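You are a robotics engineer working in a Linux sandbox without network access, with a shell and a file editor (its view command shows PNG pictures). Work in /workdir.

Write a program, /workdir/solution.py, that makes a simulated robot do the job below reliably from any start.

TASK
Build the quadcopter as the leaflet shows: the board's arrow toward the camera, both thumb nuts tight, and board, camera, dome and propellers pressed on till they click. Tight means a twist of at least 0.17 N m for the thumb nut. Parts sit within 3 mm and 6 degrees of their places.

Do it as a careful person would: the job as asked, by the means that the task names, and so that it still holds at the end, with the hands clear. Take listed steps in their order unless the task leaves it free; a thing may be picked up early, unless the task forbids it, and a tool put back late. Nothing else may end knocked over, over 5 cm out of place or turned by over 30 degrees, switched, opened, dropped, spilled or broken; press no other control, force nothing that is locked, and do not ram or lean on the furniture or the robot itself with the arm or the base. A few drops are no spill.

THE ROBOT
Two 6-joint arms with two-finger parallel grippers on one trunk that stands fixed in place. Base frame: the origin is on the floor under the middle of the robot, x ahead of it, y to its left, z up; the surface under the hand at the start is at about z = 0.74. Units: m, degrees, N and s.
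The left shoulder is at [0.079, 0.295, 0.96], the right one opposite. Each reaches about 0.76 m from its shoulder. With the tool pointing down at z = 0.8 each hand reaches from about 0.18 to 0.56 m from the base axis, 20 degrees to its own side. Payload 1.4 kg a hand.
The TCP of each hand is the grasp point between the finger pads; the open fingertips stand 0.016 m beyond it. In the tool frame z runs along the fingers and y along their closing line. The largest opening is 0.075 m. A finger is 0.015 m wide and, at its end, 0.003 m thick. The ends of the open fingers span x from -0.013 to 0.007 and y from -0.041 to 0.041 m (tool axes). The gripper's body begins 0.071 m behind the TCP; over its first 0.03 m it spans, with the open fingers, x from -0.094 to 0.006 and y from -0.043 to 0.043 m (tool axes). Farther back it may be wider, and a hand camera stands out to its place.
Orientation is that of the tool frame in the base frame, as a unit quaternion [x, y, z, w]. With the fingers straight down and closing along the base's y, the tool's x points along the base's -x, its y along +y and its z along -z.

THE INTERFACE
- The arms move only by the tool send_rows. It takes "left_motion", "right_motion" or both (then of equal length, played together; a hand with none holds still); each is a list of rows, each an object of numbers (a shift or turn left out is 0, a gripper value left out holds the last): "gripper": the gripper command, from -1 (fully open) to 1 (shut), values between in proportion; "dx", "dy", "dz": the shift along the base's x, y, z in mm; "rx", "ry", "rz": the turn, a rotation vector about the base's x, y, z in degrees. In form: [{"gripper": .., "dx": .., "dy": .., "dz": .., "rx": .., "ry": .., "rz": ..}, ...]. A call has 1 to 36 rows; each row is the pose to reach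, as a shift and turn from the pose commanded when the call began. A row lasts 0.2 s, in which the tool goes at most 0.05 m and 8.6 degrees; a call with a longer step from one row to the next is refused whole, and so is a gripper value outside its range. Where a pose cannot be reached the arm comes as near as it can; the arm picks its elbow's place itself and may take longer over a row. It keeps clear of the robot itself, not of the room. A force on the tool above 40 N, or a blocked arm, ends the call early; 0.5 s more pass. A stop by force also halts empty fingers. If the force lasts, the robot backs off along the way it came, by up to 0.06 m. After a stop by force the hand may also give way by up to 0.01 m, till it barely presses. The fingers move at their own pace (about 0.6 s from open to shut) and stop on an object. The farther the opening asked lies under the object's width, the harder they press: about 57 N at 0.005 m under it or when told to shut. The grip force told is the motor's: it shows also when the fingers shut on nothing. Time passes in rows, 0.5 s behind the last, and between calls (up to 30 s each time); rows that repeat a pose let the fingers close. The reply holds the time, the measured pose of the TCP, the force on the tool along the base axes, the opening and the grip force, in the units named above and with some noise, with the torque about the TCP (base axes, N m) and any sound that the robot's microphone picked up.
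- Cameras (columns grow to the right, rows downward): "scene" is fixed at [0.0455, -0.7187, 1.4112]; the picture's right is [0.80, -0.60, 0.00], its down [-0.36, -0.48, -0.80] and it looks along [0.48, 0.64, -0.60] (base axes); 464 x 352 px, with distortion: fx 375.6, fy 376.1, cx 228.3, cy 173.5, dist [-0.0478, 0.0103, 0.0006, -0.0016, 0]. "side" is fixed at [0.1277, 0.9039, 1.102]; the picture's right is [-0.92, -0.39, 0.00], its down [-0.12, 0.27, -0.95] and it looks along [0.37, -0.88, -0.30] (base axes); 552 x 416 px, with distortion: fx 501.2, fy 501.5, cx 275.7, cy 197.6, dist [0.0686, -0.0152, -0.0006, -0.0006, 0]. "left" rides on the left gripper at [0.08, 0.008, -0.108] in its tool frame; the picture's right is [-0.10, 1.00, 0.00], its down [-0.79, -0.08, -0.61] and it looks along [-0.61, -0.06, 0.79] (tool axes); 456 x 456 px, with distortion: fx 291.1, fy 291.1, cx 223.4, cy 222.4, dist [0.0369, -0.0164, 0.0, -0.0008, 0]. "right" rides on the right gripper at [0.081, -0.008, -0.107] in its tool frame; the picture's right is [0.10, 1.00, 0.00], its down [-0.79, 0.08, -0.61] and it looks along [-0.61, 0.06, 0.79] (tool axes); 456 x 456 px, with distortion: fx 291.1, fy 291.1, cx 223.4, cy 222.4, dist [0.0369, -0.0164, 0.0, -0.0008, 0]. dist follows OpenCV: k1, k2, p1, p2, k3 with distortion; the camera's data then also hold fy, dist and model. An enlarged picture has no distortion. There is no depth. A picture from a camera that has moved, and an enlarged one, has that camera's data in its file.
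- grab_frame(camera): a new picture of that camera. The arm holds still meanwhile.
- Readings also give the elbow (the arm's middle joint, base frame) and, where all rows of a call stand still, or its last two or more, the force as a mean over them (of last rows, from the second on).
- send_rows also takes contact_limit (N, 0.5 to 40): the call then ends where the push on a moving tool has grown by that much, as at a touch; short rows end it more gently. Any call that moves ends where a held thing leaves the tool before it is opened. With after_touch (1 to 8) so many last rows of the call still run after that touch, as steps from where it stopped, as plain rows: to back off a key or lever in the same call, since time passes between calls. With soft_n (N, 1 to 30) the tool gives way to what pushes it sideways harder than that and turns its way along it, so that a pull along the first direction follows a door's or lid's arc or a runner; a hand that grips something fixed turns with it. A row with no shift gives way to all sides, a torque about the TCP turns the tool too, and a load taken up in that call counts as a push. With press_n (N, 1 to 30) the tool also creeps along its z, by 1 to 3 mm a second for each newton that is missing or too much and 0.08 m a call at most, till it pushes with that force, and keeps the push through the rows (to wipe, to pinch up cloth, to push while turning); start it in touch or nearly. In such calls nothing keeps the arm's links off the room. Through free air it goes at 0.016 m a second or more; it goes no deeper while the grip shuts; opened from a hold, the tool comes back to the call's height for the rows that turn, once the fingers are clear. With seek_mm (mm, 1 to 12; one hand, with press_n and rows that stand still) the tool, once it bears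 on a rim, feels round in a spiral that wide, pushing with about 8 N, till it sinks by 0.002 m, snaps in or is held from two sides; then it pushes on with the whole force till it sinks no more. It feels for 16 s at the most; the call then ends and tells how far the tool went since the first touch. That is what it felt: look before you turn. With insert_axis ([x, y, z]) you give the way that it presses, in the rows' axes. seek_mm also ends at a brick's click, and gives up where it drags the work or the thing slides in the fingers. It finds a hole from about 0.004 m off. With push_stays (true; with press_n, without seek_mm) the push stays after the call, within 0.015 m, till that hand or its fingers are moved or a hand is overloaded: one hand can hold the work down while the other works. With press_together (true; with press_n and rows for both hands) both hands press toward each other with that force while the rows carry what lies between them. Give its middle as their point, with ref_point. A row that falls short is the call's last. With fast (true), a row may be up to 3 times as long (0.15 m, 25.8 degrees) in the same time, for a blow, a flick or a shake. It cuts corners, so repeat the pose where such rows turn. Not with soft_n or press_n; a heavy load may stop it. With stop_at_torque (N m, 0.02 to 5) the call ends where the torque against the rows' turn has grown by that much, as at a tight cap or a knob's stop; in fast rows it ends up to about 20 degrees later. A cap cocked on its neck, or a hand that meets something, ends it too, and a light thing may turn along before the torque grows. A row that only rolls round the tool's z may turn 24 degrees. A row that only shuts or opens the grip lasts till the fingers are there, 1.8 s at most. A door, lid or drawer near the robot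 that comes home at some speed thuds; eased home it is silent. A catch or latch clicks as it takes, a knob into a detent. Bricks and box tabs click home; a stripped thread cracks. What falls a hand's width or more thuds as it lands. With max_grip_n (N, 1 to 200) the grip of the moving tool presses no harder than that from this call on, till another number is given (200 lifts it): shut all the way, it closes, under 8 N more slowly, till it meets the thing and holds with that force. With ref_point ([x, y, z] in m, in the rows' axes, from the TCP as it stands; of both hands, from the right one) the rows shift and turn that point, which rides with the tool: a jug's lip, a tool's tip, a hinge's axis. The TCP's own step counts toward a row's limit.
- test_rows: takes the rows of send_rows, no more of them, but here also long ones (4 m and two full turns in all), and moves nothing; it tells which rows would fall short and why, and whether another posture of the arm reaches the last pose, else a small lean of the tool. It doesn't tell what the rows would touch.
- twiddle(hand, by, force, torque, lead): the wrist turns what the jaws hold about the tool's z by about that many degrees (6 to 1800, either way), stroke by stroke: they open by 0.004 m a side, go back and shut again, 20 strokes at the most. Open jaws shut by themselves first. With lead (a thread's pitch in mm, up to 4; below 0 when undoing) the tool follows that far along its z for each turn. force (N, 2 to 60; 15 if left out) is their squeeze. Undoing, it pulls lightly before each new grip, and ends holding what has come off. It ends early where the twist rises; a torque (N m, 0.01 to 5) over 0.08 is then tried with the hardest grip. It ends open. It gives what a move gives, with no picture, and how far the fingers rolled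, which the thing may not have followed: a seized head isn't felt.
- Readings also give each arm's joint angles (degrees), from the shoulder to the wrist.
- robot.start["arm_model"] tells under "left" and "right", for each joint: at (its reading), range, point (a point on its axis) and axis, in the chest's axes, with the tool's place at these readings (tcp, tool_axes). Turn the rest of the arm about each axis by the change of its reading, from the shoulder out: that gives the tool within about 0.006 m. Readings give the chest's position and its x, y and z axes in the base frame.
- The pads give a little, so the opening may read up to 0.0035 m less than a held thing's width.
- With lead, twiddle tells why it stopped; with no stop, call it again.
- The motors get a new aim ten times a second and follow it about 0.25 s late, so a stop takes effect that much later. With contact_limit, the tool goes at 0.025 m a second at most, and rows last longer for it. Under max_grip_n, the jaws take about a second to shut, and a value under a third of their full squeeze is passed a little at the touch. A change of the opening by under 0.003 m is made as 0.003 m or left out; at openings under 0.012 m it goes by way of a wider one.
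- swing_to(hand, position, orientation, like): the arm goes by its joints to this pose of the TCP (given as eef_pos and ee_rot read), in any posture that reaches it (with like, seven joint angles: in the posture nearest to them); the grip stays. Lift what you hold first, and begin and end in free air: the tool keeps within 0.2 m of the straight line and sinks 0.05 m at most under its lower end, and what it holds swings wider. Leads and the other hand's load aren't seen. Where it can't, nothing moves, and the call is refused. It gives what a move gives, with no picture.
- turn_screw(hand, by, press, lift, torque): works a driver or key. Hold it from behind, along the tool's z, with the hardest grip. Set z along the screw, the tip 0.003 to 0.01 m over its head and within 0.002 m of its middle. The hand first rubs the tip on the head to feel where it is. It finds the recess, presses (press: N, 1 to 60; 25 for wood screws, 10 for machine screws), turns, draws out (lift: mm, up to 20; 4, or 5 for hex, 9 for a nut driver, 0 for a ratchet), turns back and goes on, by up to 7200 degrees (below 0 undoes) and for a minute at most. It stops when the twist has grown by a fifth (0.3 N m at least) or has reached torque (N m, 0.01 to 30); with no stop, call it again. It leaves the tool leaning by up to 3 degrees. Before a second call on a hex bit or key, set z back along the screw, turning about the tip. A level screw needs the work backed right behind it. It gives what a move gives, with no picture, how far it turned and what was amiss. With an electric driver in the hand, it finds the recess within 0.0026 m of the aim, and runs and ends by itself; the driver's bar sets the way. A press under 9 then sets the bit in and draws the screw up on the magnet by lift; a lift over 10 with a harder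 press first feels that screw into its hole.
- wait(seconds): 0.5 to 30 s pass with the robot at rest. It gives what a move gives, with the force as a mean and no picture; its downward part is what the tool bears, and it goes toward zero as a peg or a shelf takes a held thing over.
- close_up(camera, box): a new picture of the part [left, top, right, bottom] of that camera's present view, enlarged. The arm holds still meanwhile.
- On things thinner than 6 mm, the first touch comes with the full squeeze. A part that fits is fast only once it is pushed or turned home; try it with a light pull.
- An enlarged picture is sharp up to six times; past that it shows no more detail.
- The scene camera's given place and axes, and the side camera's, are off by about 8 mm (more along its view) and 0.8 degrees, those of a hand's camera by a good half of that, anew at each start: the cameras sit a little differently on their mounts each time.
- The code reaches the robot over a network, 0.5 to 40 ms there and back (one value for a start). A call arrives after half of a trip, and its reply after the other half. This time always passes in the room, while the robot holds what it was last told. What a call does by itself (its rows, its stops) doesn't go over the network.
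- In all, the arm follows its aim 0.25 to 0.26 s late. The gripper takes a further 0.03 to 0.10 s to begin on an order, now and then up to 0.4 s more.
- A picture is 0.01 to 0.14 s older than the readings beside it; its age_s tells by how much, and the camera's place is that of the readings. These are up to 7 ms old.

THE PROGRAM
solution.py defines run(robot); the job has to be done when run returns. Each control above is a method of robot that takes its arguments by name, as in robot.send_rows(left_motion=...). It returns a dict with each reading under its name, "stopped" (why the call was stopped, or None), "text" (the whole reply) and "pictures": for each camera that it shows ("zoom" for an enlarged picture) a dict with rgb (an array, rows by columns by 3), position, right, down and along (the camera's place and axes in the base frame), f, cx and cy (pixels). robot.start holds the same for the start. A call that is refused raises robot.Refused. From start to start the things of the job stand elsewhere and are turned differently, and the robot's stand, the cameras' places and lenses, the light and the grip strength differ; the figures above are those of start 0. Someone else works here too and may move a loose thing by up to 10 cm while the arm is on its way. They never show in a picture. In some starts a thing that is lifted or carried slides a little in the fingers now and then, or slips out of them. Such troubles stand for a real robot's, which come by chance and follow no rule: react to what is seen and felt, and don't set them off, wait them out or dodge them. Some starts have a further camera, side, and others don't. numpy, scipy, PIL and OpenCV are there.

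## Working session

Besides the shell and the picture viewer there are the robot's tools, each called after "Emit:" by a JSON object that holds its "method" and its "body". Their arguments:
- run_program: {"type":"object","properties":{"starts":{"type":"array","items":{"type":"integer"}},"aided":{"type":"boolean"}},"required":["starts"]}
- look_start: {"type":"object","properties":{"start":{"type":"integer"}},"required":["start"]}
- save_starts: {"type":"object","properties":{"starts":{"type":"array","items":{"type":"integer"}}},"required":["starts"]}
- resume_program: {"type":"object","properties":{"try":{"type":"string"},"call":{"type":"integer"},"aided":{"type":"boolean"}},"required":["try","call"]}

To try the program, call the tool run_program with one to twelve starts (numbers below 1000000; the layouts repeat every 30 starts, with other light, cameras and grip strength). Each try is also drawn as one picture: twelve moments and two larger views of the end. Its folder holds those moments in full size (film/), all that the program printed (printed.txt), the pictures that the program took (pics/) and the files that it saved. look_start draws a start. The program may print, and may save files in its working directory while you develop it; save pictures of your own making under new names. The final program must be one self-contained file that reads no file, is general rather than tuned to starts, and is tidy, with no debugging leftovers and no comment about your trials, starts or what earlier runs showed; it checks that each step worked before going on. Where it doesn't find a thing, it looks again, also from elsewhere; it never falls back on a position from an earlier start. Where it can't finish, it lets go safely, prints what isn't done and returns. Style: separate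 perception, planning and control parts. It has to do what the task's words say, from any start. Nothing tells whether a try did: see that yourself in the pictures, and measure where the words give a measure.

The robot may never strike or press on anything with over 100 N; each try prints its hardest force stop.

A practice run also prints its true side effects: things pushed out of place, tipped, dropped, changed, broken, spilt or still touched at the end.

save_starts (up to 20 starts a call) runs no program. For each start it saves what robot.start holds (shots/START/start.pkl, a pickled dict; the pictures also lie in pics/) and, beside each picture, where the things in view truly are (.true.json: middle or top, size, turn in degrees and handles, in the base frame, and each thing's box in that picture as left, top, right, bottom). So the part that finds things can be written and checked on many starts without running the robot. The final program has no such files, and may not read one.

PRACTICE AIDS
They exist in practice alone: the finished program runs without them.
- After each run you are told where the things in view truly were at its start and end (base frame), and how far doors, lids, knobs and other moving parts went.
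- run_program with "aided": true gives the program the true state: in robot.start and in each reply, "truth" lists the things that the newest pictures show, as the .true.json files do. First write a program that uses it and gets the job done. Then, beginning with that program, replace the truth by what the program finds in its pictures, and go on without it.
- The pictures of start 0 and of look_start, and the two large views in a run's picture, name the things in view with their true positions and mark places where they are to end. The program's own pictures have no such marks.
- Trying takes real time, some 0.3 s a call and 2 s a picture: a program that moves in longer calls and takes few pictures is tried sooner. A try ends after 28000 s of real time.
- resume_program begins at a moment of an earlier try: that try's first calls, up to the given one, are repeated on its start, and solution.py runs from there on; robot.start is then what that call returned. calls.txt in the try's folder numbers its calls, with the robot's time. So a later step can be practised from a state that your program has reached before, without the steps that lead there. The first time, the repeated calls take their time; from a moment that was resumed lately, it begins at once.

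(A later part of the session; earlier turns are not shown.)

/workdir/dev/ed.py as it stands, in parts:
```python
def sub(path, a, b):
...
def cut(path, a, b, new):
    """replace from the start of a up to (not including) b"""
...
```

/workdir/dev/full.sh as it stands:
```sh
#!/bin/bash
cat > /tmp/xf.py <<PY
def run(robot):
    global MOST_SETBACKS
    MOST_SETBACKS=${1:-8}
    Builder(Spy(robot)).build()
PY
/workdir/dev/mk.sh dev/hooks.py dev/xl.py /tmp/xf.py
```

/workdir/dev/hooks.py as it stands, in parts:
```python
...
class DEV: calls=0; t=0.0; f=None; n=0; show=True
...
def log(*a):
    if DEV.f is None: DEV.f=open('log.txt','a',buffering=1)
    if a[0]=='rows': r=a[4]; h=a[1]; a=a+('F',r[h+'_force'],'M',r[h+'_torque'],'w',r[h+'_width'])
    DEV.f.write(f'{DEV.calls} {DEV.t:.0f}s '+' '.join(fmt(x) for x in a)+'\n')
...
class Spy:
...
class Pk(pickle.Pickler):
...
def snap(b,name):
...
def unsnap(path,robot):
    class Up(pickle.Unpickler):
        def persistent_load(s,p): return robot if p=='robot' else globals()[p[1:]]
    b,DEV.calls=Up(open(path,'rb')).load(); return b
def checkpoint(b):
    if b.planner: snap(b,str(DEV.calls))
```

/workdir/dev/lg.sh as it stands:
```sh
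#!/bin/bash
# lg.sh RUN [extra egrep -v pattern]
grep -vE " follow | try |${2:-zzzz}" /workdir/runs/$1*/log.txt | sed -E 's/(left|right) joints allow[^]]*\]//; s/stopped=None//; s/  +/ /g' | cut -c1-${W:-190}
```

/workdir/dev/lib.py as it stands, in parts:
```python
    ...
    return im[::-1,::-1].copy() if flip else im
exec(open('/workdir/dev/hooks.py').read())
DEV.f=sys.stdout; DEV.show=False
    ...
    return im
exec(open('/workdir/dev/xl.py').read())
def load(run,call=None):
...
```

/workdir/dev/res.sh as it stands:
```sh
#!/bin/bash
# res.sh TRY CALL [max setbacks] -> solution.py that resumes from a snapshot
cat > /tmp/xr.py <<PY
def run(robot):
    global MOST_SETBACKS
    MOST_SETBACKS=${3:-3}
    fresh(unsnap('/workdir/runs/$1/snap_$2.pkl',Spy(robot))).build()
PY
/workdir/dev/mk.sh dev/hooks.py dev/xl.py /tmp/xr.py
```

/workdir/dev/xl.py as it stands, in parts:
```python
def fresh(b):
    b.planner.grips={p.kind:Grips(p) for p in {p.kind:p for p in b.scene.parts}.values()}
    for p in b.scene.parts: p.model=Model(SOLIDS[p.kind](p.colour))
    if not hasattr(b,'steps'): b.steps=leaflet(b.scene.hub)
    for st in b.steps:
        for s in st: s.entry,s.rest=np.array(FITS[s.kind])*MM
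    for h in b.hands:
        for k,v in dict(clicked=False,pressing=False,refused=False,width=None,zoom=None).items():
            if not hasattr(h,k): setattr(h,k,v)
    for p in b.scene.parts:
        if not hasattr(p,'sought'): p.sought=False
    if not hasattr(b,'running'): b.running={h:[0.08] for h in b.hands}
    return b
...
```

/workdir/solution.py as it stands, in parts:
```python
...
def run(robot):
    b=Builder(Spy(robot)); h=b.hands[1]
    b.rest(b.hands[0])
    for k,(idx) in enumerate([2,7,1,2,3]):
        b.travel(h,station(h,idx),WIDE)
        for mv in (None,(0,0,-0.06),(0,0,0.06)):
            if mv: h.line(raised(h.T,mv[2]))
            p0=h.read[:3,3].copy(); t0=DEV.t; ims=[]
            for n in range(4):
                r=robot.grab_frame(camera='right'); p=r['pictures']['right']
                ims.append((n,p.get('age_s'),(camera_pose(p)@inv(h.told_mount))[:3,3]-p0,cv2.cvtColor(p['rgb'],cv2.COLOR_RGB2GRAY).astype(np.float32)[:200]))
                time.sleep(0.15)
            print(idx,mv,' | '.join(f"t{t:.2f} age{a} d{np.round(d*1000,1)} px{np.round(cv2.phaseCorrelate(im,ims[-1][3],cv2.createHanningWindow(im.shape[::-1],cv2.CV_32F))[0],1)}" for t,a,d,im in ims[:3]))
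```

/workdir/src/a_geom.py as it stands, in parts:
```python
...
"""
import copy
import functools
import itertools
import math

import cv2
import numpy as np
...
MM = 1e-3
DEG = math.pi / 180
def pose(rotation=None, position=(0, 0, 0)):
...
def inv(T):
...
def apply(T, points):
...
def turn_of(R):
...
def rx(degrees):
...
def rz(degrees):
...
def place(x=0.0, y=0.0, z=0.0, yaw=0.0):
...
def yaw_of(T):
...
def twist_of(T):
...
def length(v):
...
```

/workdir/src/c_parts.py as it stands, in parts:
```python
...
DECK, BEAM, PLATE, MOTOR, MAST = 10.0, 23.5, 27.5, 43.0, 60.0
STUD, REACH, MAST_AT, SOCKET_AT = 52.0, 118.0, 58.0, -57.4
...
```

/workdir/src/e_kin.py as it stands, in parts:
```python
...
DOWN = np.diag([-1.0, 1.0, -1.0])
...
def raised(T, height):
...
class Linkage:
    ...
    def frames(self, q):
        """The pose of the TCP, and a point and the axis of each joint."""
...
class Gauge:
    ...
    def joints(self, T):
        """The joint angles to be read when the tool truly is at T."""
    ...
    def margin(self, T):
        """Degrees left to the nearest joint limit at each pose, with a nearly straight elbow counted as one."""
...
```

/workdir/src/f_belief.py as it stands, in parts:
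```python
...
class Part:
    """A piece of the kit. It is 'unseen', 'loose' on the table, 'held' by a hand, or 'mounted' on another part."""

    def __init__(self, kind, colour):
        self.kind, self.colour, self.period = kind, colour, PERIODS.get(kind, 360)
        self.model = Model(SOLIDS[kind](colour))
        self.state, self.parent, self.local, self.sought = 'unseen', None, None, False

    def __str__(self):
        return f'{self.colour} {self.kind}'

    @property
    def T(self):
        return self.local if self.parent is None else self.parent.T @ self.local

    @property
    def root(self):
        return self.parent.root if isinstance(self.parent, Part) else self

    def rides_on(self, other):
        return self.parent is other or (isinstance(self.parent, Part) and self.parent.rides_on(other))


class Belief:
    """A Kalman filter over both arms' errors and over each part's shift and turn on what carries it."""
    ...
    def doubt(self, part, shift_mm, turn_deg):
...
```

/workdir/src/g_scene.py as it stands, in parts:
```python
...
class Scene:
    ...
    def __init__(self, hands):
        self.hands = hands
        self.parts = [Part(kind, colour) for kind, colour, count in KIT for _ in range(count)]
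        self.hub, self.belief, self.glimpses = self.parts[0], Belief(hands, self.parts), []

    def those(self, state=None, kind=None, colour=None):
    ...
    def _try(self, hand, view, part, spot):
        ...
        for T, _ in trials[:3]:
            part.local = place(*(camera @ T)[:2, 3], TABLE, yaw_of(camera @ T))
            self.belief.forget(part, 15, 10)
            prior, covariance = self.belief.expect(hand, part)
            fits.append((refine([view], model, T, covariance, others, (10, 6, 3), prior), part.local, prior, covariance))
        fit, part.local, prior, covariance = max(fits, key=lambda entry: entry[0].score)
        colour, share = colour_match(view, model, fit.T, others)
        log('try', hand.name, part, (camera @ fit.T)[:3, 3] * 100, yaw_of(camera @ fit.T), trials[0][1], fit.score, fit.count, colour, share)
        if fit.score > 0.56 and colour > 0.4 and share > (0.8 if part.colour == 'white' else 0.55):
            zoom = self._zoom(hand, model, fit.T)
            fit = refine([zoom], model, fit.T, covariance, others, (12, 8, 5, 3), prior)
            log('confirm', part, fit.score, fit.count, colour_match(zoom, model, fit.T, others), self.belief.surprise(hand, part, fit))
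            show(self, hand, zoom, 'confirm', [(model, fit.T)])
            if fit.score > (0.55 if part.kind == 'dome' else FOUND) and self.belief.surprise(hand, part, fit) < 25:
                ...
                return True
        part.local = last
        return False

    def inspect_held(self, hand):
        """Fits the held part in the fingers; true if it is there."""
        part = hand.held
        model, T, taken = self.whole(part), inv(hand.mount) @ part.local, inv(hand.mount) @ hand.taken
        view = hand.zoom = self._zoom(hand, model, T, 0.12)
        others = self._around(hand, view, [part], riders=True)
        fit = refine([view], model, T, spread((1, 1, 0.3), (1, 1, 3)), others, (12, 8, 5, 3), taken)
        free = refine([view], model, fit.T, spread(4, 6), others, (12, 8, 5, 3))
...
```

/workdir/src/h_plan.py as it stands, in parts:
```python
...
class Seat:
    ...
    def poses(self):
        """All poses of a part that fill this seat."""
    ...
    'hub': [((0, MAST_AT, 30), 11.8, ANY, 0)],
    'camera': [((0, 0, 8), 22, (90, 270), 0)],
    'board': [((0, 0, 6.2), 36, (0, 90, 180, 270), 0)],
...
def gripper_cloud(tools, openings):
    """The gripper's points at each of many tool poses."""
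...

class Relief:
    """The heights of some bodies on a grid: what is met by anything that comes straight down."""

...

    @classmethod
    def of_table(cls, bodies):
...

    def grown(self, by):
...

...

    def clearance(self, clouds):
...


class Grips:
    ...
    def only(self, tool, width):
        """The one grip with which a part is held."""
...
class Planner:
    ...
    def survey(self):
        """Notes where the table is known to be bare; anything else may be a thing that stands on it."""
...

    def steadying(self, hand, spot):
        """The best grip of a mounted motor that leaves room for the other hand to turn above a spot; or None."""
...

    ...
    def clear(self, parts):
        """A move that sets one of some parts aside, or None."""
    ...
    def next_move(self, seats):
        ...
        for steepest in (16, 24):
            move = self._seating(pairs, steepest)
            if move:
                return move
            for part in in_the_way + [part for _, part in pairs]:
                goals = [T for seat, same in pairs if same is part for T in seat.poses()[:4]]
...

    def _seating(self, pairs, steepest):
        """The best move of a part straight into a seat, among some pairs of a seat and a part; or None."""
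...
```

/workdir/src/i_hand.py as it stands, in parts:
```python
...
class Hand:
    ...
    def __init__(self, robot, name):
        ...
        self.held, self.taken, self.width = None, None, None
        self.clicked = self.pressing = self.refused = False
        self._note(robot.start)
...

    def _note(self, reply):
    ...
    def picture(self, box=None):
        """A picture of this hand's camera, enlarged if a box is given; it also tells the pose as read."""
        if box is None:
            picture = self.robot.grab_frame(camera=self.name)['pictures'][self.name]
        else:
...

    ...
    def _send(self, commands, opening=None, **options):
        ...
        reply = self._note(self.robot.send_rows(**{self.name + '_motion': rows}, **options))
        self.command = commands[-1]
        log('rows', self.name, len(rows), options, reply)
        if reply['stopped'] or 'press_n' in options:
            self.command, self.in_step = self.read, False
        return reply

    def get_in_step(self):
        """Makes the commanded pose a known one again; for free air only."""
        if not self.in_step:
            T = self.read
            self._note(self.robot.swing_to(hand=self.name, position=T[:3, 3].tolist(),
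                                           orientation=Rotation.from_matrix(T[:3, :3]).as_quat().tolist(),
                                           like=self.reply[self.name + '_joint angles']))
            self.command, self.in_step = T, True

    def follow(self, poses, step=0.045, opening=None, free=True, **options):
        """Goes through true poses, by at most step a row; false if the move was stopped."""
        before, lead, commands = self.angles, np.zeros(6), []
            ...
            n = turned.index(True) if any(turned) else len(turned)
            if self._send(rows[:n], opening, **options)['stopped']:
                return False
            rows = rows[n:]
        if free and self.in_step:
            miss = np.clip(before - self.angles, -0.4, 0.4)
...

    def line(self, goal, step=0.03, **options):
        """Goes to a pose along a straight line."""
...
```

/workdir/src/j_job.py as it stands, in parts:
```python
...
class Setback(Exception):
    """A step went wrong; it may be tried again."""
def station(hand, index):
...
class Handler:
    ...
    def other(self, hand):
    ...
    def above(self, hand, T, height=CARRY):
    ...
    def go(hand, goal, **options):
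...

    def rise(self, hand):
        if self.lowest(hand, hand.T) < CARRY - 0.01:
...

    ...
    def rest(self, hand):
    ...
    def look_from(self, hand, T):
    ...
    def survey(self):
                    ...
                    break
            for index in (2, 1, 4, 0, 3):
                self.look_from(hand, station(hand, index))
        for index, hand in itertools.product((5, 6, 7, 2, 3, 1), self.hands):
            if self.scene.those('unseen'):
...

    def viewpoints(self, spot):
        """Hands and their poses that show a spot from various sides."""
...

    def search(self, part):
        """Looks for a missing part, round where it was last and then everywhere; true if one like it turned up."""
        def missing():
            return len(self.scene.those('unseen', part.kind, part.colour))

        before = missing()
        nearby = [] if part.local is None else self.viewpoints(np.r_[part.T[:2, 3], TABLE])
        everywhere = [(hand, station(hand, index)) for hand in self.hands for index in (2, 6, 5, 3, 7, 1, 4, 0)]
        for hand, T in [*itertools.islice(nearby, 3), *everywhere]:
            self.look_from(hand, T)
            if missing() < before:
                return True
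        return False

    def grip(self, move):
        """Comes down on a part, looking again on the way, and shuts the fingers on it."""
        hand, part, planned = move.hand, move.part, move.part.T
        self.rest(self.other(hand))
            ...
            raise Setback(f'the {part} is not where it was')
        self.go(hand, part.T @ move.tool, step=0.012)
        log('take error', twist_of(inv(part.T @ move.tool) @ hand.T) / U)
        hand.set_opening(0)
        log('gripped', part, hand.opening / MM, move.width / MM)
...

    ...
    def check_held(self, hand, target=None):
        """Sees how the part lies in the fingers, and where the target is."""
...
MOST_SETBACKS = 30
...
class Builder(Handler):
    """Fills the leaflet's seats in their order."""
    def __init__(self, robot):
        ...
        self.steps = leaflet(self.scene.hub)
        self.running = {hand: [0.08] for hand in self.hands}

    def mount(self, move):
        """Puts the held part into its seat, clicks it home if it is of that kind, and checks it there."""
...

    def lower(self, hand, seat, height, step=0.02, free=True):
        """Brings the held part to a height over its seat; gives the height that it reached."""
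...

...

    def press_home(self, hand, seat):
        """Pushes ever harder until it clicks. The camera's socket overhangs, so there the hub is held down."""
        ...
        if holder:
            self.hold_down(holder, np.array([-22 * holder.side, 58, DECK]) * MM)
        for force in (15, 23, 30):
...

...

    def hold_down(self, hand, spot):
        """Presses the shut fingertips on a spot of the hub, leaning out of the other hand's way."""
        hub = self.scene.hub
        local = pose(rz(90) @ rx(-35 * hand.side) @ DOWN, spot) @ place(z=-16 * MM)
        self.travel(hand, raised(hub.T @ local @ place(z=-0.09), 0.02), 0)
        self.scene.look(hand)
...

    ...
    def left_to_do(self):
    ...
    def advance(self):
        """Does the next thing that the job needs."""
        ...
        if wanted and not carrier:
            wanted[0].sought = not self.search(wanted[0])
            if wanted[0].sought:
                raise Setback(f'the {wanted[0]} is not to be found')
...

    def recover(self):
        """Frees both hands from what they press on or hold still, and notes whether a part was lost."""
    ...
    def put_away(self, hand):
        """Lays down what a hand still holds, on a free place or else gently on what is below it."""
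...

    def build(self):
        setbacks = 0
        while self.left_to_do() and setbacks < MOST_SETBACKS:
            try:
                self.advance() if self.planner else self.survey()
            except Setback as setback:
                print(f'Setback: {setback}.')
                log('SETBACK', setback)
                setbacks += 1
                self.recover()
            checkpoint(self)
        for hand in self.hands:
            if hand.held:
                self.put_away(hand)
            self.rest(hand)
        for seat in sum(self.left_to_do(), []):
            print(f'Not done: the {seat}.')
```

```bash
cd /workdir && grep -E "out of reach|thud" runs/0[12]*/log.txt runs/03*/log.txt 2>/dev/null | sed -E 's/(left|right) joints allow[^]]*\]//; s/F \[.*//; s/stopped=None//; s/hand out of reach, approached as far as the arm can//' | cut -c1-230
```

```text
runs/015_start0/log.txt:120 119s rows left 2 {}    heard=thud, thud 
runs/016_start0/log.txt:117 119s rows left 2 {}    heard=thud, thud, thud, thud 
runs/025_start0/log.txt:106 108s rows right 11 {}   right =row 11 (row 11: the arm would meet the other arm; short by 0.008 m and 1.0 degrees)  
runs/025_start0/log.txt:781 975s rows left 1 {}    heard=thud, thud 
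runs/031_start33/log.txt:171 204s rows left 11 {}   left =row 11 (row 11: the arm would meet the other arm; short by 0.021 m and 2.0 degrees)  
runs/031_start35/log.txt:203 361s rows right 12 {}   right =row 12 (row 12: the arm would meet the other arm; short by 0.012 m and 1.0 degrees)  
runs/031_start38/log.txt:272 402s rows right 12 {}   right =row 12 (row 12: the arm would meet the other arm; short by 0.006 m and 1.0 degrees)  
runs/031_start40/log.txt:118 146s rows right 11 {}   right =row 11 (row 11: the arm would meet the other arm; short by 0.021 m and 3.0 degrees)  
runs/031_start41/log.txt:142 167s rows left 11 {}   left =row 11 (row 11: the arm would meet the other arm; short by 0.026 m and 3.0 degrees)  
runs/031_start41/log.txt:573 682s rows right 1 {}   right =row 1 (row 1: the arm can't take that pose from this posture; short by 0.0 m and 3.0 degrees)  
runs/031_start42/log.txt:215 306s rows right 12 {}   right =row 12 (row 12: the arm would meet the other arm; short by 0.014 m and 1.0 degrees)  
```

```bash
cd /workdir && grep -E " HOLD " runs/031*/log.txt | cut -c1-150; W=170 dev/lg.sh 031_start41 "TURN|moved" | awk '$1>=138 && $1<=180' | sed -E "s/'insert_axis.*True//" | cut -c1-170;  W=170 dev/lg.sh 031_start41 "moved" | awk '$1>=568 && $1<=578'
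```

```text
runs/031_start31/log.txt:223 375s HOLD [-2.38 -0.9  -0.15  0.92  0.08  0.15]
runs/031_start33/log.txt:176 212s HOLD [ -1.61  12.56 -10.88  -0.96  -0.77  -0.86]
runs/031_start35/log.txt:208 368s HOLD [-0.57 -6.09 -5.53  0.4  -0.14  0.76]
runs/031_start38/log.txt:277 413s HOLD [-0.87 -2.59 -2.11 -0.26  0.06  0.53]
runs/031_start40/log.txt:123 154s HOLD [ -2.94 -13.82  -9.62   1.09  -1.38   0.37]
runs/031_start41/log.txt:147 174s HOLD [-3.37 22.96 -5.3  -1.73 -1.38 -0.92]
runs/031_start41/log.txt:174 215s HOLD [ 0.04  0.43  0.72 -0.73  0.59  0.19]
runs/031_start42/log.txt:220 313s HOLD [-3.95 -7.49 -6.51  0.27 -0.58  0.18]
138 163s rows right 1 {} F [0.4, 0.3, 1.5] M [-0.02, 0.05, 0.04] w 0.02
139 163s held red camera 0.75 133.60 [ 0.1 0.97 -0.02 -0.26 -0.01 -0.17] free 0.76 [ 0.09 1.04 -0.11 -0.21 -0.01 -0.1 ]
139 163s HOVER red camera [-1.06 1.1 11.6 -0.01 0.05 -0.26]
140 164s rows right 3 {} F [4.3, 3.1, -0.1] M [-0.05, 0.07, 0.02] w 0.02
140 164s TAP 1.47 [-0.73 -0.7 1.98 -0.03 -0.18 0.09]
141 164s held red camera 0.74 146.00 [ 0.07 1.03 0.03 -0.14 0.09 0.01] free 0.76 [ 0.04 1.03 0.01 -0.18 0.15 0.07]
141 164s SEEN red camera [-0.13 -0.04 2.28 -0.02 -0.01 0.24]
142 167s rows left 11 {} left hand out of reach, approached as far as the arm can=row 11 (row 11: the arm would meet the other arm; short by 0.026 m and 3.0 degrees) F [-
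144 169s rows left 4 {} F [-0.8, 0.6, 0.9] M [0.02, 0.02, -0.04] w 0.00
146 172s rows left 5 {} F [-6.6, 1.6, 2.6] M [0.07, 0.1, 0.0] w 0.00
147 174s rows left 12 {'press_n': 4, } F [-4.0, 2.1, 5.5] M [0.13, -0.01, -0.05] w 0.00
147 174s HOLD [-3.37 22.96 -5.3 -1.73 -1.38 -0.92]
148 177s rows right 12 {'press_n': 15, } F [-1.5, -2.8, 13.4] M [0.02, -0.15, -0.06] w 0.02
148 177s PRESS 15 False [-1.8, -2.79, 11.51] [ 0.18 -0.89 -0.93 -0.59 0.12 0.58]
149 180s rows right 12 {'press_n': 23, } F [-2.7, -3.2, 22.2] M [-0.18, -0.29, -0.03] w 0.02
149 180s PRESS 23 False [-3.05, -4.59, 21.43] [ 0.25 -1.45 -1.61 -1.04 -0.01 0.7 ]
150 183s rows right 12 {'press_n': 30, } F [-4.4, -6.1, 30.0] M [-0.18, -0.51, -0.05] w 0.02
150 183s PRESS 30 False [-3.2, -5.35, 28.4] [-0. -2.05 -2.59 -1.6 -0.03 0.7 ]
151 186s rows right 12 {'press_n': 1, } F [2.0, 0.2, 8.3] M [-0.03, 0.04, 0.0] w 0.02
152 189s rows left 12 {'press_n': 1, } F [-1.3, 2.8, 6.3] M [0.06, 0.02, -0.04] w 0.00
153 190s rows left 4 {} F [3.6, -1.3, -1.7] M [0.05, -0.04, 0.04] w 0.00
154 191s rows right 1 {} F [0.9, -1.3, 3.7] M [0.17, -0.08, -0.02] w 0.03
155 192s rows right 2 {} F [-1.6, -3.1, -2.3] M [0.06, -0.03, 0.0] w 0.03
157 192s misfit red camera 0.76 183.20 [ 0.11 0.3 1.74 -0.37 0. 0.49]
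157 192s SNAP 157
158 194s rows right 2 {} F [0.4, -0.1, -2.5] M [0.02, -0.02, -0.03] w 0.03
160 198s rows right 15 {} F [2.5, 0.7, 1.1] M [-0.07, 0.02, -0.05] w 0.07
162 202s rows left 9 {} F [-2.8, 4.1, -0.5] M [-0.07, 0.03, -0.01] w 0.00
165 204s rows left 3 {} F [1.4, -2.2, 0.2] M [0.01, 0.08, 0.0] w 0.00
168 206s rows left 2 {} F [-0.1, 1.0, 0.9] M [0.02, 0.02, -0.01] w 0.00
169 208s rows right 12 {} F [-7.4, -2.4, 0.4] M [-0.11, -0.05, 0.0] w 0.00
171 210s rows right 3 {} F [-5.9, -3.2, 1.7] M [0.01, 0.03, 0.07] w 0.00
173 212s rows right 3 {} F [-0.9, -1.0, 1.6] M [0.0, 0.08, 0.03] w 0.00
174 215s rows right 12 {'press_n': 4, } F [-3.1, -2.2, 6.2] M [-0.05, -0.05, 0.04] w 0.00
174 215s HOLD [ 0.04 0.43 0.72 -0.73 0.59 0.19]
175 218s rows left 12 {'press_n': 15, } F [0.5, -0.9, 14.2] M [0.25, 0.03, -0.01] w 0.00
175 218s PRESS 15 False [-0.17, -0.19, 11.92] 
176 221s rows left 12 {'press_n': 23, } heard=snap F [-2.5, 3.0, 22.4] M [0.21, 0.02, -0.01] w 0.00
176 221s PRESS 23 True [-1.9, 2.14, 21.32] 
177 224s rows left 12 {'press_n': 1, } F [0.5, -0.9, 7.3] M [0.09, 0.03, -0.04] w 0.00
178 227s rows right 12 {'press_n': 1, } F [-3.1, -3.4, 6.1] M [-0.01, -0.09, 0.01] w 0.00
179 228s rows right 4 {} F [-0.6, 0.8, -1.7] M [-0.01, -0.05, -0.1] w 0.00
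180 229s rows left 2 {} F [3.5, -5.6, -1.6] M [0.01, 0.06, -0.11] w 0.00
568 678s rows right 3 {} F [-4.3, -3.3, 0.0] M [0.13, -0.15, 0.25] w 0.02
568 678s TURN -21 0.08 0.17 23.90 [ 3.34 -1.4 0.64 0.14 0.55 -2.02]
569 679s rows right 1 {} F [2.7, 4.2, -0.8] M [0.03, -0.04, 0.24] w 0.02
569 679s TURN -29 0.08 0.16 23.90 [ 3.07 -1.49 0.48 0.08 0.53 -2.56]
570 680s rows right 1 {} F [6.3, 5.4, 1.0] M [-0.08, 0.19, 0.31] w 0.02
570 680s TURN -37 0.08 0.23 23.80 [ 2.37 -2.09 0.35 -0.02 0.44 -2.14]
571 680s rows right 1 {} F [5.7, 4.5, 0.1] M [-0.03, 0.08, 0.25] w 0.02
571 680s TURN -45 0.08 0.17 23.40 [ 2.12 -2.28 0.17 0.03 0.44 -2.02]
572 681s rows right 1 {} F [4.7, 4.3, -0.3] M [0.11, -0.27, 0.47] w 0.02
572 681s TURN -53 0.08 0.39 23.20 [ 2.52 -3.05 0.41 -0.01 0.47 -2.83]
573 682s rows right 1 {} right hand out of reach, approached as far as the arm can=row 1 (row 1: the arm can't take that pose from this posture; short by 0.0 m and 3.0 de
574 683s rows right 2 {} F [-0.3, 0.4, -1.4] M [0.06, -0.05, 0.0] w 0.04
575 684s rows left 1 {} F [0.0, 0.4, 0.5] M [-0.06, -0.03, 0.0] w 0.04
576 685s rows left 2 {} F [1.2, -0.4, -1.8] M [0.0, -0.06, 0.0] w 0.04
578 685s misfit purple nut 0.78 111.40 [-0.3 0.37 -0.32 0.05 -0.67 3.37]
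578 685s SNAP 578
578 685s MOVE purple nut right 4.11 tilt 32.00 [ 66.33 -40.06] [ 55. -24.] 0.00 aside
```

```bash
cd /workdir && cat dev/ed.py && cat > /tmp/e1.py <<'E'
import sys; sys.path.insert(0,'/workdir/dev')
from ed import *
A,G,H,I,J=[f'/workdir/src/{n}.py' for n in('a_geom','g_scene','h_plan','i_hand','j_job')]
sub(A,"import math\n","import math\nimport time\n")
# hand
sub(I,"self.clicked = self.pressing = self.refused = False","self.clicked = self.pressing = self.refused = self.settling = False")
sub(I,'''        if box is None:
            picture = self.robot.grab_frame''','''        if self.settling:
            time.sleep(0.25)
            self.settling = False
        if box is None:
            picture = self.robot.grab_frame''')
sub(I,'''        self.command = commands[-1]
        log('rows', self.name, len(rows), options, reply)
        if reply['stopped'] or 'press_n' in options:
            self.command, self.in_step = self.read, False
        return reply
''','''        self.command, self.settling = commands[-1], True
        log('rows', self.name, len(rows), options, reply)
        if reply['stopped'] or 'press_n' in options:
            self.command, self.in_step = self.read, False
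        elif 'out of reach' in reply['text']:
            self.command, self.in_step = self.linkage.frames(self.angles + self.bias)[0], False
        return reply
''')
cut(I,"    def get_in_step(self):","    def follow(self",'''    def get_in_step(self):
        """Makes the commanded pose a known one again, if the arm can take it; for free air only."""
        if not self.in_step:
            T = self.read
            with contextlib.suppress(self.robot.Refused):
                self._note(self.robot.swing_to(hand=self.name, position=T[:3, 3].tolist(),
                                               orientation=Rotation.from_matrix(T[:3, :3]).as_quat().tolist(),
                                               like=self.reply[self.name + '_joint angles']))
                self.command, self.in_step = T, True

''')
sub(A,"import copy\n","import contextlib\nimport copy\n")
sub(I,'''            if self._send(rows[:n], opening, **options)['stopped']:
                return False
            rows = rows[n:]
''','''            stopped = self._send(rows[:n], opening, **options)['stopped']
            if stopped:
                # A finger that still touched a part which was let go stops the call as it comes clear.
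                return self.held is None and 'left the tool' in stopped and self.line(poses[-1], free=False)
            rows = rows[n:]
        log('Q', self.name, free, self.in_step, self.held is not None, before, self.angles, lead, self.bias, self.friction)
''')
# scene: hints
sub(G,"self.hub, self.belief, self.glimpses = self.parts[0], Belief(hands, self.parts), []","self.hub, self.belief = self.parts[0], Belief(hands, self.parts)\n        self.glimpses, self.hints = [], []")
sub(G,'''        part.local = last
        return False
''','''        part.local = last
        return False

    def hint(self, part, visited):
        """The likeliest spot, away from those visited, at which a part like this seemed to show; or None."""
        taken = visited + [other.middle for other in self.those(None, part.kind) if other.state != 'unseen']
        hints = [(weight, spot) for name, weight, spot in self.hints
                 if name == str(part) and all(length((spot - other)[:2]) > 0.035 for other in taken)]
        return max(hints, key=lambda hint: hint[0], default=(0, None))[1]
''')
sub(G,'''        if fit.score > 0.56 and colour > 0.4 and share''','''        if fit.score > 0.66 and fit.count > 15 and colour > 0.4:
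            self.hints.append((str(part), fit.score * min(fit.count, 100), part.middle))
        if fit.score > 0.56 and colour > 0.4 and share''')
F='/workdir/src/f_belief.py'
sub(F,'''    @property
    def root(self):''','''    @property
    def middle(self):
        return apply(self.T, (self.model.corners.min(axis=0) + self.model.corners.max(axis=0)) / 2)

    @property
    def root(self):''')
cut(J,"        for index, hand in itertools.product((5, 6, 7, 2, 3, 1)","    def viewpoints",'''        for part in self.scene.parts:
            if part.state == 'unseen':
                self.search(part)
        self.planner = Planner(self.scene)

''')
sub(J,"for index in (2, 1, 4, 0, 3):","for index in (2, 6, 1, 4, 0, 3, 5):")
cut(J,"    def search(self, part):","    def grip(self",'''    def search(self, part):
        """Looks for a missing part where it seemed to show, where it was last, and then everywhere."""
        def missing():
            return len(self.scene.those('unseen', part.kind, part.colour))

        before, visited = missing(), []
        views = [] if part.local is None else list(itertools.islice(self.viewpoints(part.middle), 3))
        views += [(hand, station(hand, index)) for hand in self.hands for index in (2, 6, 5, 3, 7, 1, 4, 0)]
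        while views and missing() >= before:
            spot = self.scene.hint(part, visited)
            if spot is not None and len(visited) < 6:
                visited.append(spot)
                views[:0] = itertools.islice(self.viewpoints(spot), 2)
            self.look_from(*views.pop(0))
        part.sought = missing() >= before

''')
sub(J,'''            wanted[0].sought = not self.search(wanted[0])
''','''            self.search(wanted[0])
''')
sub(J,'''        self.go(hand, part.T @ move.tool, step=0.012)
        log('take error', twist_of(inv(part.T @ move.tool) @ hand.T) / U)
''','''        self.go_exactly(hand, part.T @ move.tool)
''')
sub(J,'''    def rise(self, hand):''','''    def go_exactly(self, hand, goal):
        """Goes slowly to a pose, and makes up for what the hand then falls short of it or overshoots."""
        aim = goal
        for attempt in range(3):
            self.go(hand, aim, step=0.012, free=attempt == 0)
            miss = goal[:3, 3] - hand.T[:3, 3]
            log('take error', twist_of(inv(goal) @ hand.T) / U)
            if length(miss) < 2.3 * MM:
                return
            aim = pose(None, 0.7 * miss) @ aim
        if length(miss) > 5 * MM:
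            raise Setback(f'something is in the way of the {hand.name} hand')

    def rise(self, hand):''')
cut(J,"    def lower(self, hand, seat","    def press_home",'''    def lower(self, hand, seat, height, step=0.02, free=True, aside=(0, 0)):
        """Brings the held part to a height over its seat, and a little aside; gives the height that it reached."""
        self.go(hand, pose(None, (*aside, height)) @ seat.T @ inv(hand.held.local), step=step, free=free)
        return hand.held.T[2, 3] - seat.T[2, 3]

    def insert(self, hand, seat):
        """Lets the held part down into its fit with light touches.

        Whenever it meets a rim it tries anew, allowing for how far it has landed off so far, and in a widening spiral.
        """
        part, height, inside, misses = hand.held, seat.entry, seat.rest + 1.6 * MM, []
        for attempt in range(14):
            radius, angle = (0.5 + 0.08 * attempt) * MM * (attempt > 2), 2.4 * attempt
            aside = radius * np.array([math.cos(angle), math.sin(angle)]) - np.sum(misses, axis=0) / (attempt + 0.7)
            height = self.lower(hand, seat, height + 4 * MM, 0.01, attempt == 0, aside)
            self.check_held(hand, seat.parent)
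            log('HOVER', part, twist_of(inv(seat.T) @ part.T) / U, aside / MM)
            while height > inside:
                aim = max(height - 10 * MM, seat.rest - 2.5 * MM)
                height = self.lower(hand, seat, aim, 0.004, False, aside * (height > seat.entry - 2 * MM))
                log('TAP', aim / MM, twist_of(inv(seat.T) @ part.T) / U)
                if height > aim + 3 * MM:
                    break
            self.scene.belief.doubt(self.scene.hub, 0.5, 0.5)
            self.check_held(hand, seat.parent)
            *miss, height = part.T[:3, 3] - seat.T[:3, 3]
            log('SEEN', part, twist_of(inv(seat.T) @ part.T) / U)
            if height <= inside:
                return
            misses.append(np.clip(miss - aside, -4 * MM, 4 * MM))
            self.lower(hand, seat, height + 12 * MM, free=False)
        hand.refused = True
        raise Setback(f'the {part} does not go in')

''')
sub(H,"'camera': [((0, 0, 8), 22, (90, 270), 0)],","'camera': [((0, 0, 8), 22, (90, 270), 0), ((0, -5.5, 6), 29, (0, 180), 3)],")
cut(J,"    def build(self):","ZZZZ",'') if False else None
s=open(J).read(); s=s[:s.index("    def build(self):")]+'''    def build(self):
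        """Goes on, and recovers from setbacks, until the job is done or there have been too many of them."""
        setbacks, shaken = 0, False
        while self.left_to_do() and setbacks < MOST_SETBACKS:
            try:
                if shaken:
                    shaken = False
                    self.recover()
                self.advance() if self.planner else self.survey()
            except self.troubles as trouble:
                print(f'Setback: {trouble}.')
                log('SETBACK', trouble)
                setbacks, shaken = setbacks + 1, True
            checkpoint(self, shaken)

    def finish(self):
        """Lets go of everything, takes the hands clear, and tells what is not done."""
        with contextlib.suppress(*self.troubles):
            self.recover()
        for hand in self.hands:
            with contextlib.suppress(*self.troubles):
                if hand.held:
                    self.put_away(hand)
                self.rest(hand)
        for seat in sum(self.left_to_do(), []):
            print(f'Not done: the {seat}.')
'''
s=s.replace("self.running = {hand: [0.08] for hand in self.hands}\n","self.running = {hand: [0.08] for hand in self.hands}\n        self.troubles = (Setback, robot.Refused)\n")
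open(J,'w').write(s)
E
python3 /tmp/e1.py
cat > src/k_run.py <<'E'


def run(robot):
    builder = Builder(robot)
    try:
        builder.build()
    finally:
        builder.finish()
E
cat dev/mk.sh
python3 - <<'E'
import sys; sys.path.insert(0,'/workdir/dev')
from ed import *
sub('/workdir/dev/hooks.py','''def checkpoint(b):
    if b.planner: snap(b,str(DEV.calls))''','''def checkpoint(b,shaken=False):
    if b.planner and not shaken:
        t=b.troubles; b.troubles=None; snap(b,str(DEV.calls)); b.troubles=t''')
sub('/workdir/dev/hooks.py',"b,DEV.calls=Up(open(path,'rb')).load(); return b","b,DEV.calls=Up(open(path,'rb')).load(); b.troubles=(Setback,robot.Refused if robot else Setback); return b")
sub('/workdir/dev/hooks.py',"    if a[0]=='rows'","    if a[0]=='Q': a=a[:5]+tuple(' '.join(f'{v:.3f}' for v in x) for x in a[5:])\n    if a[0]=='rows'")
sub('/workdir/dev/xl.py',"width=None,zoom=None","width=None,zoom=None,settling=False")
sub('/workdir/dev/xl.py',"    if not hasattr(b,'running')","    if not hasattr(b.scene,'hints'): b.scene.hints=[]\n    if not hasattr(b,'running')")
sub('/workdir/dev/full.sh',"    Builder(Spy(robot)).build()","    b=Builder(Spy(robot))\n    try: b.build()\n    finally: b.finish()")
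sub('/workdir/dev/res.sh',"    fresh(unsnap('/workdir/runs/$1/snap_$2.pkl',Spy(robot))).build()","    b=fresh(unsnap('/workdir/runs/$1/snap_$2.pkl',Spy(robot)))\n    b.build(); b.finish()")
sub('/workdir/dev/lg.sh','" follow | try |','" follow | try | Q |')
E
ls runs/031_start41/snap_* | head -5
```

```text
def sub(path, a, b):
    path='/workdir/src/'+path; s=open(path).read()
    assert s.count(a)==1, (path,s.count(a),a)
    open(path,'w').write(s.replace(a,b))
def cut(path, a, b, new):
    """replace from the start of a up to (not including) b"""
    path='/workdir/src/'+path; s=open(path).read()
    assert s.count(a)==1, (path,s.count(a),a)
    i=s.index(a); j=s.index(b,i+1) if b else len(s)
    open(path,'w').write(s[:i]+new+s[j:])
#!/bin/bash
# usage: mk.sh tail.py ...  -> solution.py
cd /workdir; python3 - "$@" <<'PY'
import sys,glob
parts=[open(f).read().strip('\n') for f in sorted(glob.glob('src/*.py'))+sys.argv[1:]]
open('solution.py','w').write('\n\n\n'.join(parts)+'\n')
compile(open('solution.py').read(),'s','exec')
PY
runs/031_start41/snap_1027.pkl
runs/031_start41/snap_1064.pkl
runs/031_start41/snap_1082.pkl
runs/031_start41/snap_111.pkl
runs/031_start41/snap_1114.pklTraceback (most recent call last):
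  File "/tmp/e1.py", line 4, in <module>
    sub(A,"import math\n","import math\nimport time\n")
    ~~~^^^^^^^^^^^^^^^^^^^^^^^^^^^^^^^^^^^^^^^^^^^^^^^^
  File "/workdir/dev/ed.py", line 2, in sub
    path='/workdir/src/'+path; s=open(path).read()
                                 ~~~~^^^^^^
FileNotFoundError: [Errno 2] No such file or directory: '/workdir/src//workdir/src/a_geom.py'
Traceback (most recent call last):
  File "<stdin>", line 3, in <module>
  File "/workdir/dev/ed.py", line 2, in sub
    path='/workdir/src/'+path; s=open(path).read()
                                 ~~~~^^^^^^
FileNotFoundError: [Errno 2] No such file or directory: '/workdir/src//workdir/dev/hooks.py'
```

```bash
cd /workdir && cp -r src /tmp/src_031 && sed -i "s#path='/workdir/src/'+path;#path=path if path[0]=='/' else '/workdir/src/'+path;#" dev/ed.py && python3 /tmp/e1.py && python3 - <<'E'
import sys; sys.path.insert(0,'/workdir/dev')
from ed import *
sub('/workdir/dev/hooks.py','''def checkpoint(b):
    if b.planner: snap(b,str(DEV.calls))''','''def checkpoint(b,shaken=False):
    if b.planner and not shaken:
        t=b.troubles; b.troubles=None; snap(b,str(DEV.calls)); b.troubles=t''')
sub('/workdir/dev/hooks.py',"b,DEV.calls=Up(open(path,'rb')).load(); return b","b,DEV.calls=Up(open(path,'rb')).load(); b.troubles=(Setback,robot.Refused if robot else Setback); return b")
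sub('/workdir/dev/hooks.py',"    if a[0]=='rows'","    if a[0]=='Q': a=a[:5]+tuple(' '.join(f'{v:.3f}' for v in x) for x in a[5:])\n    if a[0]=='rows'")
sub('/workdir/dev/xl.py',"width=None,zoom=None","width=None,zoom=None,settling=False")
sub('/workdir/dev/xl.py',"    if not hasattr(b,'running')","    if not hasattr(b.scene,'hints'): b.scene.hints=[]\n    if not hasattr(b,'running')")
sub('/workdir/dev/full.sh',"    Builder(Spy(robot)).build()","    b=Builder(Spy(robot))\n    try: b.build()\n    finally: b.finish()")
sub('/workdir/dev/res.sh',"    fresh(unsnap('/workdir/runs/$1/snap_$2.pkl',Spy(robot))).build()","    b=fresh(unsnap('/workdir/runs/$1/snap_$2.pkl',Spy(robot)))\n    b.build(); b.finish()")
sub('/workdir/dev/lg.sh','" follow | try |','" follow | try | Q |')
E
cat > /tmp/xs.py <<'PY'
def run(robot):
    b=fresh(unsnap('/workdir/runs/031_start41/snap_111.pkl',Spy(robot)))
    for h in b.hands: h._note(robot.start); h.command=h.read
    h=b.hands[0]; hub=b.scene.hub; spot=np.array([-22,58,DECK])*MM
    print(hub.T[:3,3],yaw_of(hub.T),b.hands[1].T[:3,3],b.hands[1].angles)
    for head in (0,-15,-30,15):
      for lean in (35,42,48):
        local=pose(rz(90+head)@rx(-lean)@DOWN,spot)@place(z=-16*MM); out=[]
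        for T in (b.above(h,raised(hub.T@local@place(z=-0.09),0.02)),raised(hub.T@local@place(z=-0.015),0.015),hub.T@local):
            C=h.linkage.frames(h.gauge.joints(T))[0]
            v=np.r_[(C[:3,3]-h.command[:3,3])/MM,turn_of(C[:3,:3]@h.command[:3,:3].T)/DEG]
            r=robot.test_rows(left_motion=[dict(zip(('dx','dy','dz','rx','ry','rz'),v.round(2).tolist()))])
            t=r['text']; i=t.find('short by'); out.append(('OTHER ' if 'other arm' in t else '')+t[i+9:i+16] if i>=0 else 'ok')
        print(head,lean,out,round(float(h.gauge.margin(hub.T@local)),1))
    print(t)
PY
dev/mk.sh dev/hooks.py dev/xl.py /tmp/xs.py; sed -n 138,142p runs/031_start41/calls.txt
```

```text
138 162.6 s send_rows
139 162.6 s close_up
140 164.1 s send_rows
141 164.1 s close_up
142 167.3 s send_rows
```

Emit:
{"method": "resume_program", "body": {"try": "031_start41", "call": 140}}

```text
start 41: the program ran to its end; ended at 166 s after 36 calls; force stops 0; side effects: qd camera is still touched; picture: runs/034_start41/film.png
truly, at the start (base frame, m): quadcopter hub middle [0.467, -0.115, 0.773], turned -90.0 degrees; motor arm middle [0.269, -0.342, 0.765], turned -40.0 degrees; rotor guard middle [0.543, -0.354, 0.754], turned -87.0 degrees; motor arm middle [0.39, 0.107, 0.765], turned -179.0 degrees; rotor guard middle [0.577, 0.102, 0.754], turned -156.0 degrees; motor arm middle [0.266, 0.141, 0.765], turned 55.0 degrees; rotor guard middle [0.573, 0.24, 0.754], turned 97.0 degrees; motor arm middle [0.429, -0.377, 0.765], turned -77.0 degrees; rotor guard middle [0.553, -0.475, 0.754], turned -94.0 degrees; top plate middle [0.44, -0.25, 0.748], turned 0.0 degrees; flight battery middle [0.272, -0.215, 0.755], turned 159.0 degrees; kit propeller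 middle [0.311, -0.437, 0.748], turned -14.0 degrees; kit propeller middle [0.361, 0.002, 0.748], turned 166.0 degrees; kit propeller middle [0.472, 0.077, 0.748], turned -90.0 degrees; kit propeller middle [0.411, -0.503, 0.748], turned 7.0 degrees; control board middle [0.385, 0.226, 0.745], turned 156.0 degrees
truly, at the end (base frame, m): quadcopter hub middle [0.353, 0.016, 0.773], turned -91.0 degrees; motor arm middle [0.269, -0.342, 0.765], turned -40.0 degrees; rotor guard middle [0.543, -0.354, 0.754], turned -87.0 degrees; motor arm middle [0.287, 0.26, 0.765], turned 179.0 degrees; rotor guard middle [0.577, 0.102, 0.754], turned -156.0 degrees; motor arm middle [0.266, 0.141, 0.765], turned 55.0 degrees; rotor guard middle [0.573, 0.24, 0.754], turned 97.0 degrees; motor arm middle [0.429, -0.377, 0.765], turned -77.0 degrees; rotor guard middle [0.553, -0.475, 0.754], turned -94.0 degrees; top plate middle [0.44, -0.25, 0.748], turned 0.0 degrees; flight battery middle [0.272, -0.215, 0.755], turned 159.0 degrees; kit propeller middle [0.311, -0.437, 0.748], turned -14.0 degrees; kit propeller middle [0.437, 0.277, 0.748], turned 150.0 degrees; kit propeller middle [0.472, 0.077, 0.748], turned -90.0 degrees; kit propeller middle [0.411, -0.503, 0.748], turned 7.0 degrees; control board middle [0.385, 0.226, 0.745], turned 156.0 degrees
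[0.35 0.02 0.74] -89.84577635352822 [0.3  0.02 0.78] [48.22 46.52 86.77 48.74  0.16 46.62]
0 35 ['OTHER 0.044 m', 'OTHER 0.087 m', 'ok'] 40.9
0 42 ['OTHER 0.011 m', 'ok', 'ok'] 34.0
0 48 ['ok', 'ok', 'ok'] 28.0
-15 35 ['OTHER 0.037 m', 'OTHER 0.091 m', 'ok'] 38.6
-15 42 ['ok', 'OTHER 0.061 m', 'ok'] 31.5
-15 48 ['ok', 'ok', 'ok'] 25.4
-30 35 ['OTHER 0.033 m', 'OTHER 0.098 m', 'ok'] 34.1
-30 42 ['ok', 'ok', 'ok'] 31.0
-30 48 ['ok', 'ok', 'ok'] 26.6
15 35 ['OTHER 0.048 m', 'OTHER 0.087 m', 'ok'] 45.9
15 42 ['OTHER 0.025 m', 'OTHER 0.056 m', 'ok'] 39.8
15 48 ['ok', 'ok', 'ok'] 34.5
every row is in reach
```

```bash
cd /workdir && python3 - <<'E'
import sys; sys.path.insert(0,'/workdir/dev')
from ed import *
sub('h_plan.py','''class Relief:''','''def holding_down(hand):
    """The pose on the hub at which a hand's shut fingertips hold it down, leaning out of the other hand's way."""
    spot = np.array([-22 * hand.side, MAST_AT, DECK]) * MM
    return pose(rz(90 - 25 * hand.side) @ rx(-42 * hand.side) @ DOWN, spot) @ place(z=-16 * MM)


class Relief:''')
sub('h_plan.py','''    def steadying(self, hand, spot):''','''    def under_holder(self, move):
        """The loose parts that are in the way of the other hand when it holds the hub down for a move."""
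        holder = next(hand for hand in self.scene.hands if hand is not move.hand)
        cloud = gripper_cloud((self.scene.hub.T @ holding_down(holder))[None], 0)
        return [part for part in self.scene.those('loose') if part.kind not in ('hub', 'camera')
                and Relief.of_table([(part.model, part.T)]).grown(10 * MM).clearance(cloud)[0] < 6 * MM]

    def steadying(self, hand, spot):''')
sub('h_plan.py','''            move = self._seating(pairs, steepest)
            if move:
                return move
''','''            move = self._seating(pairs, steepest)
            if move:
                return move.part.kind == 'camera' and self.clear(self.under_holder(move)) or move
''')
sub('j_job.py',"self.hold_down(holder, np.array([-22 * holder.side, 58, DECK]) * MM)","self.hold_down(holder)")
sub('j_job.py','''    def hold_down(self, hand, spot):
        """Presses the shut fingertips on a spot of the hub, leaning out of the other hand's way."""
        hub = self.scene.hub
        local = pose(rz(90) @ rx(-35 * hand.side) @ DOWN, spot) @ place(z=-16 * MM)
''','''    def hold_down(self, hand):
        """Presses the shut fingertips on the hub, across from the camera's socket."""
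        hub, local = self.scene.hub, holding_down(hand)
''')
E
cat > /tmp/xs.py <<'PY'
def run(robot):
    b=Builder(Spy(robot)); b.survey(); checkpoint(b)
    print('calls',DEV.calls,'unseen',[str(p) for p in b.scene.those('unseen')])
PY
dev/mk.sh dev/hooks.py dev/xl.py /tmp/xs.py
```

```text
(no output)
```

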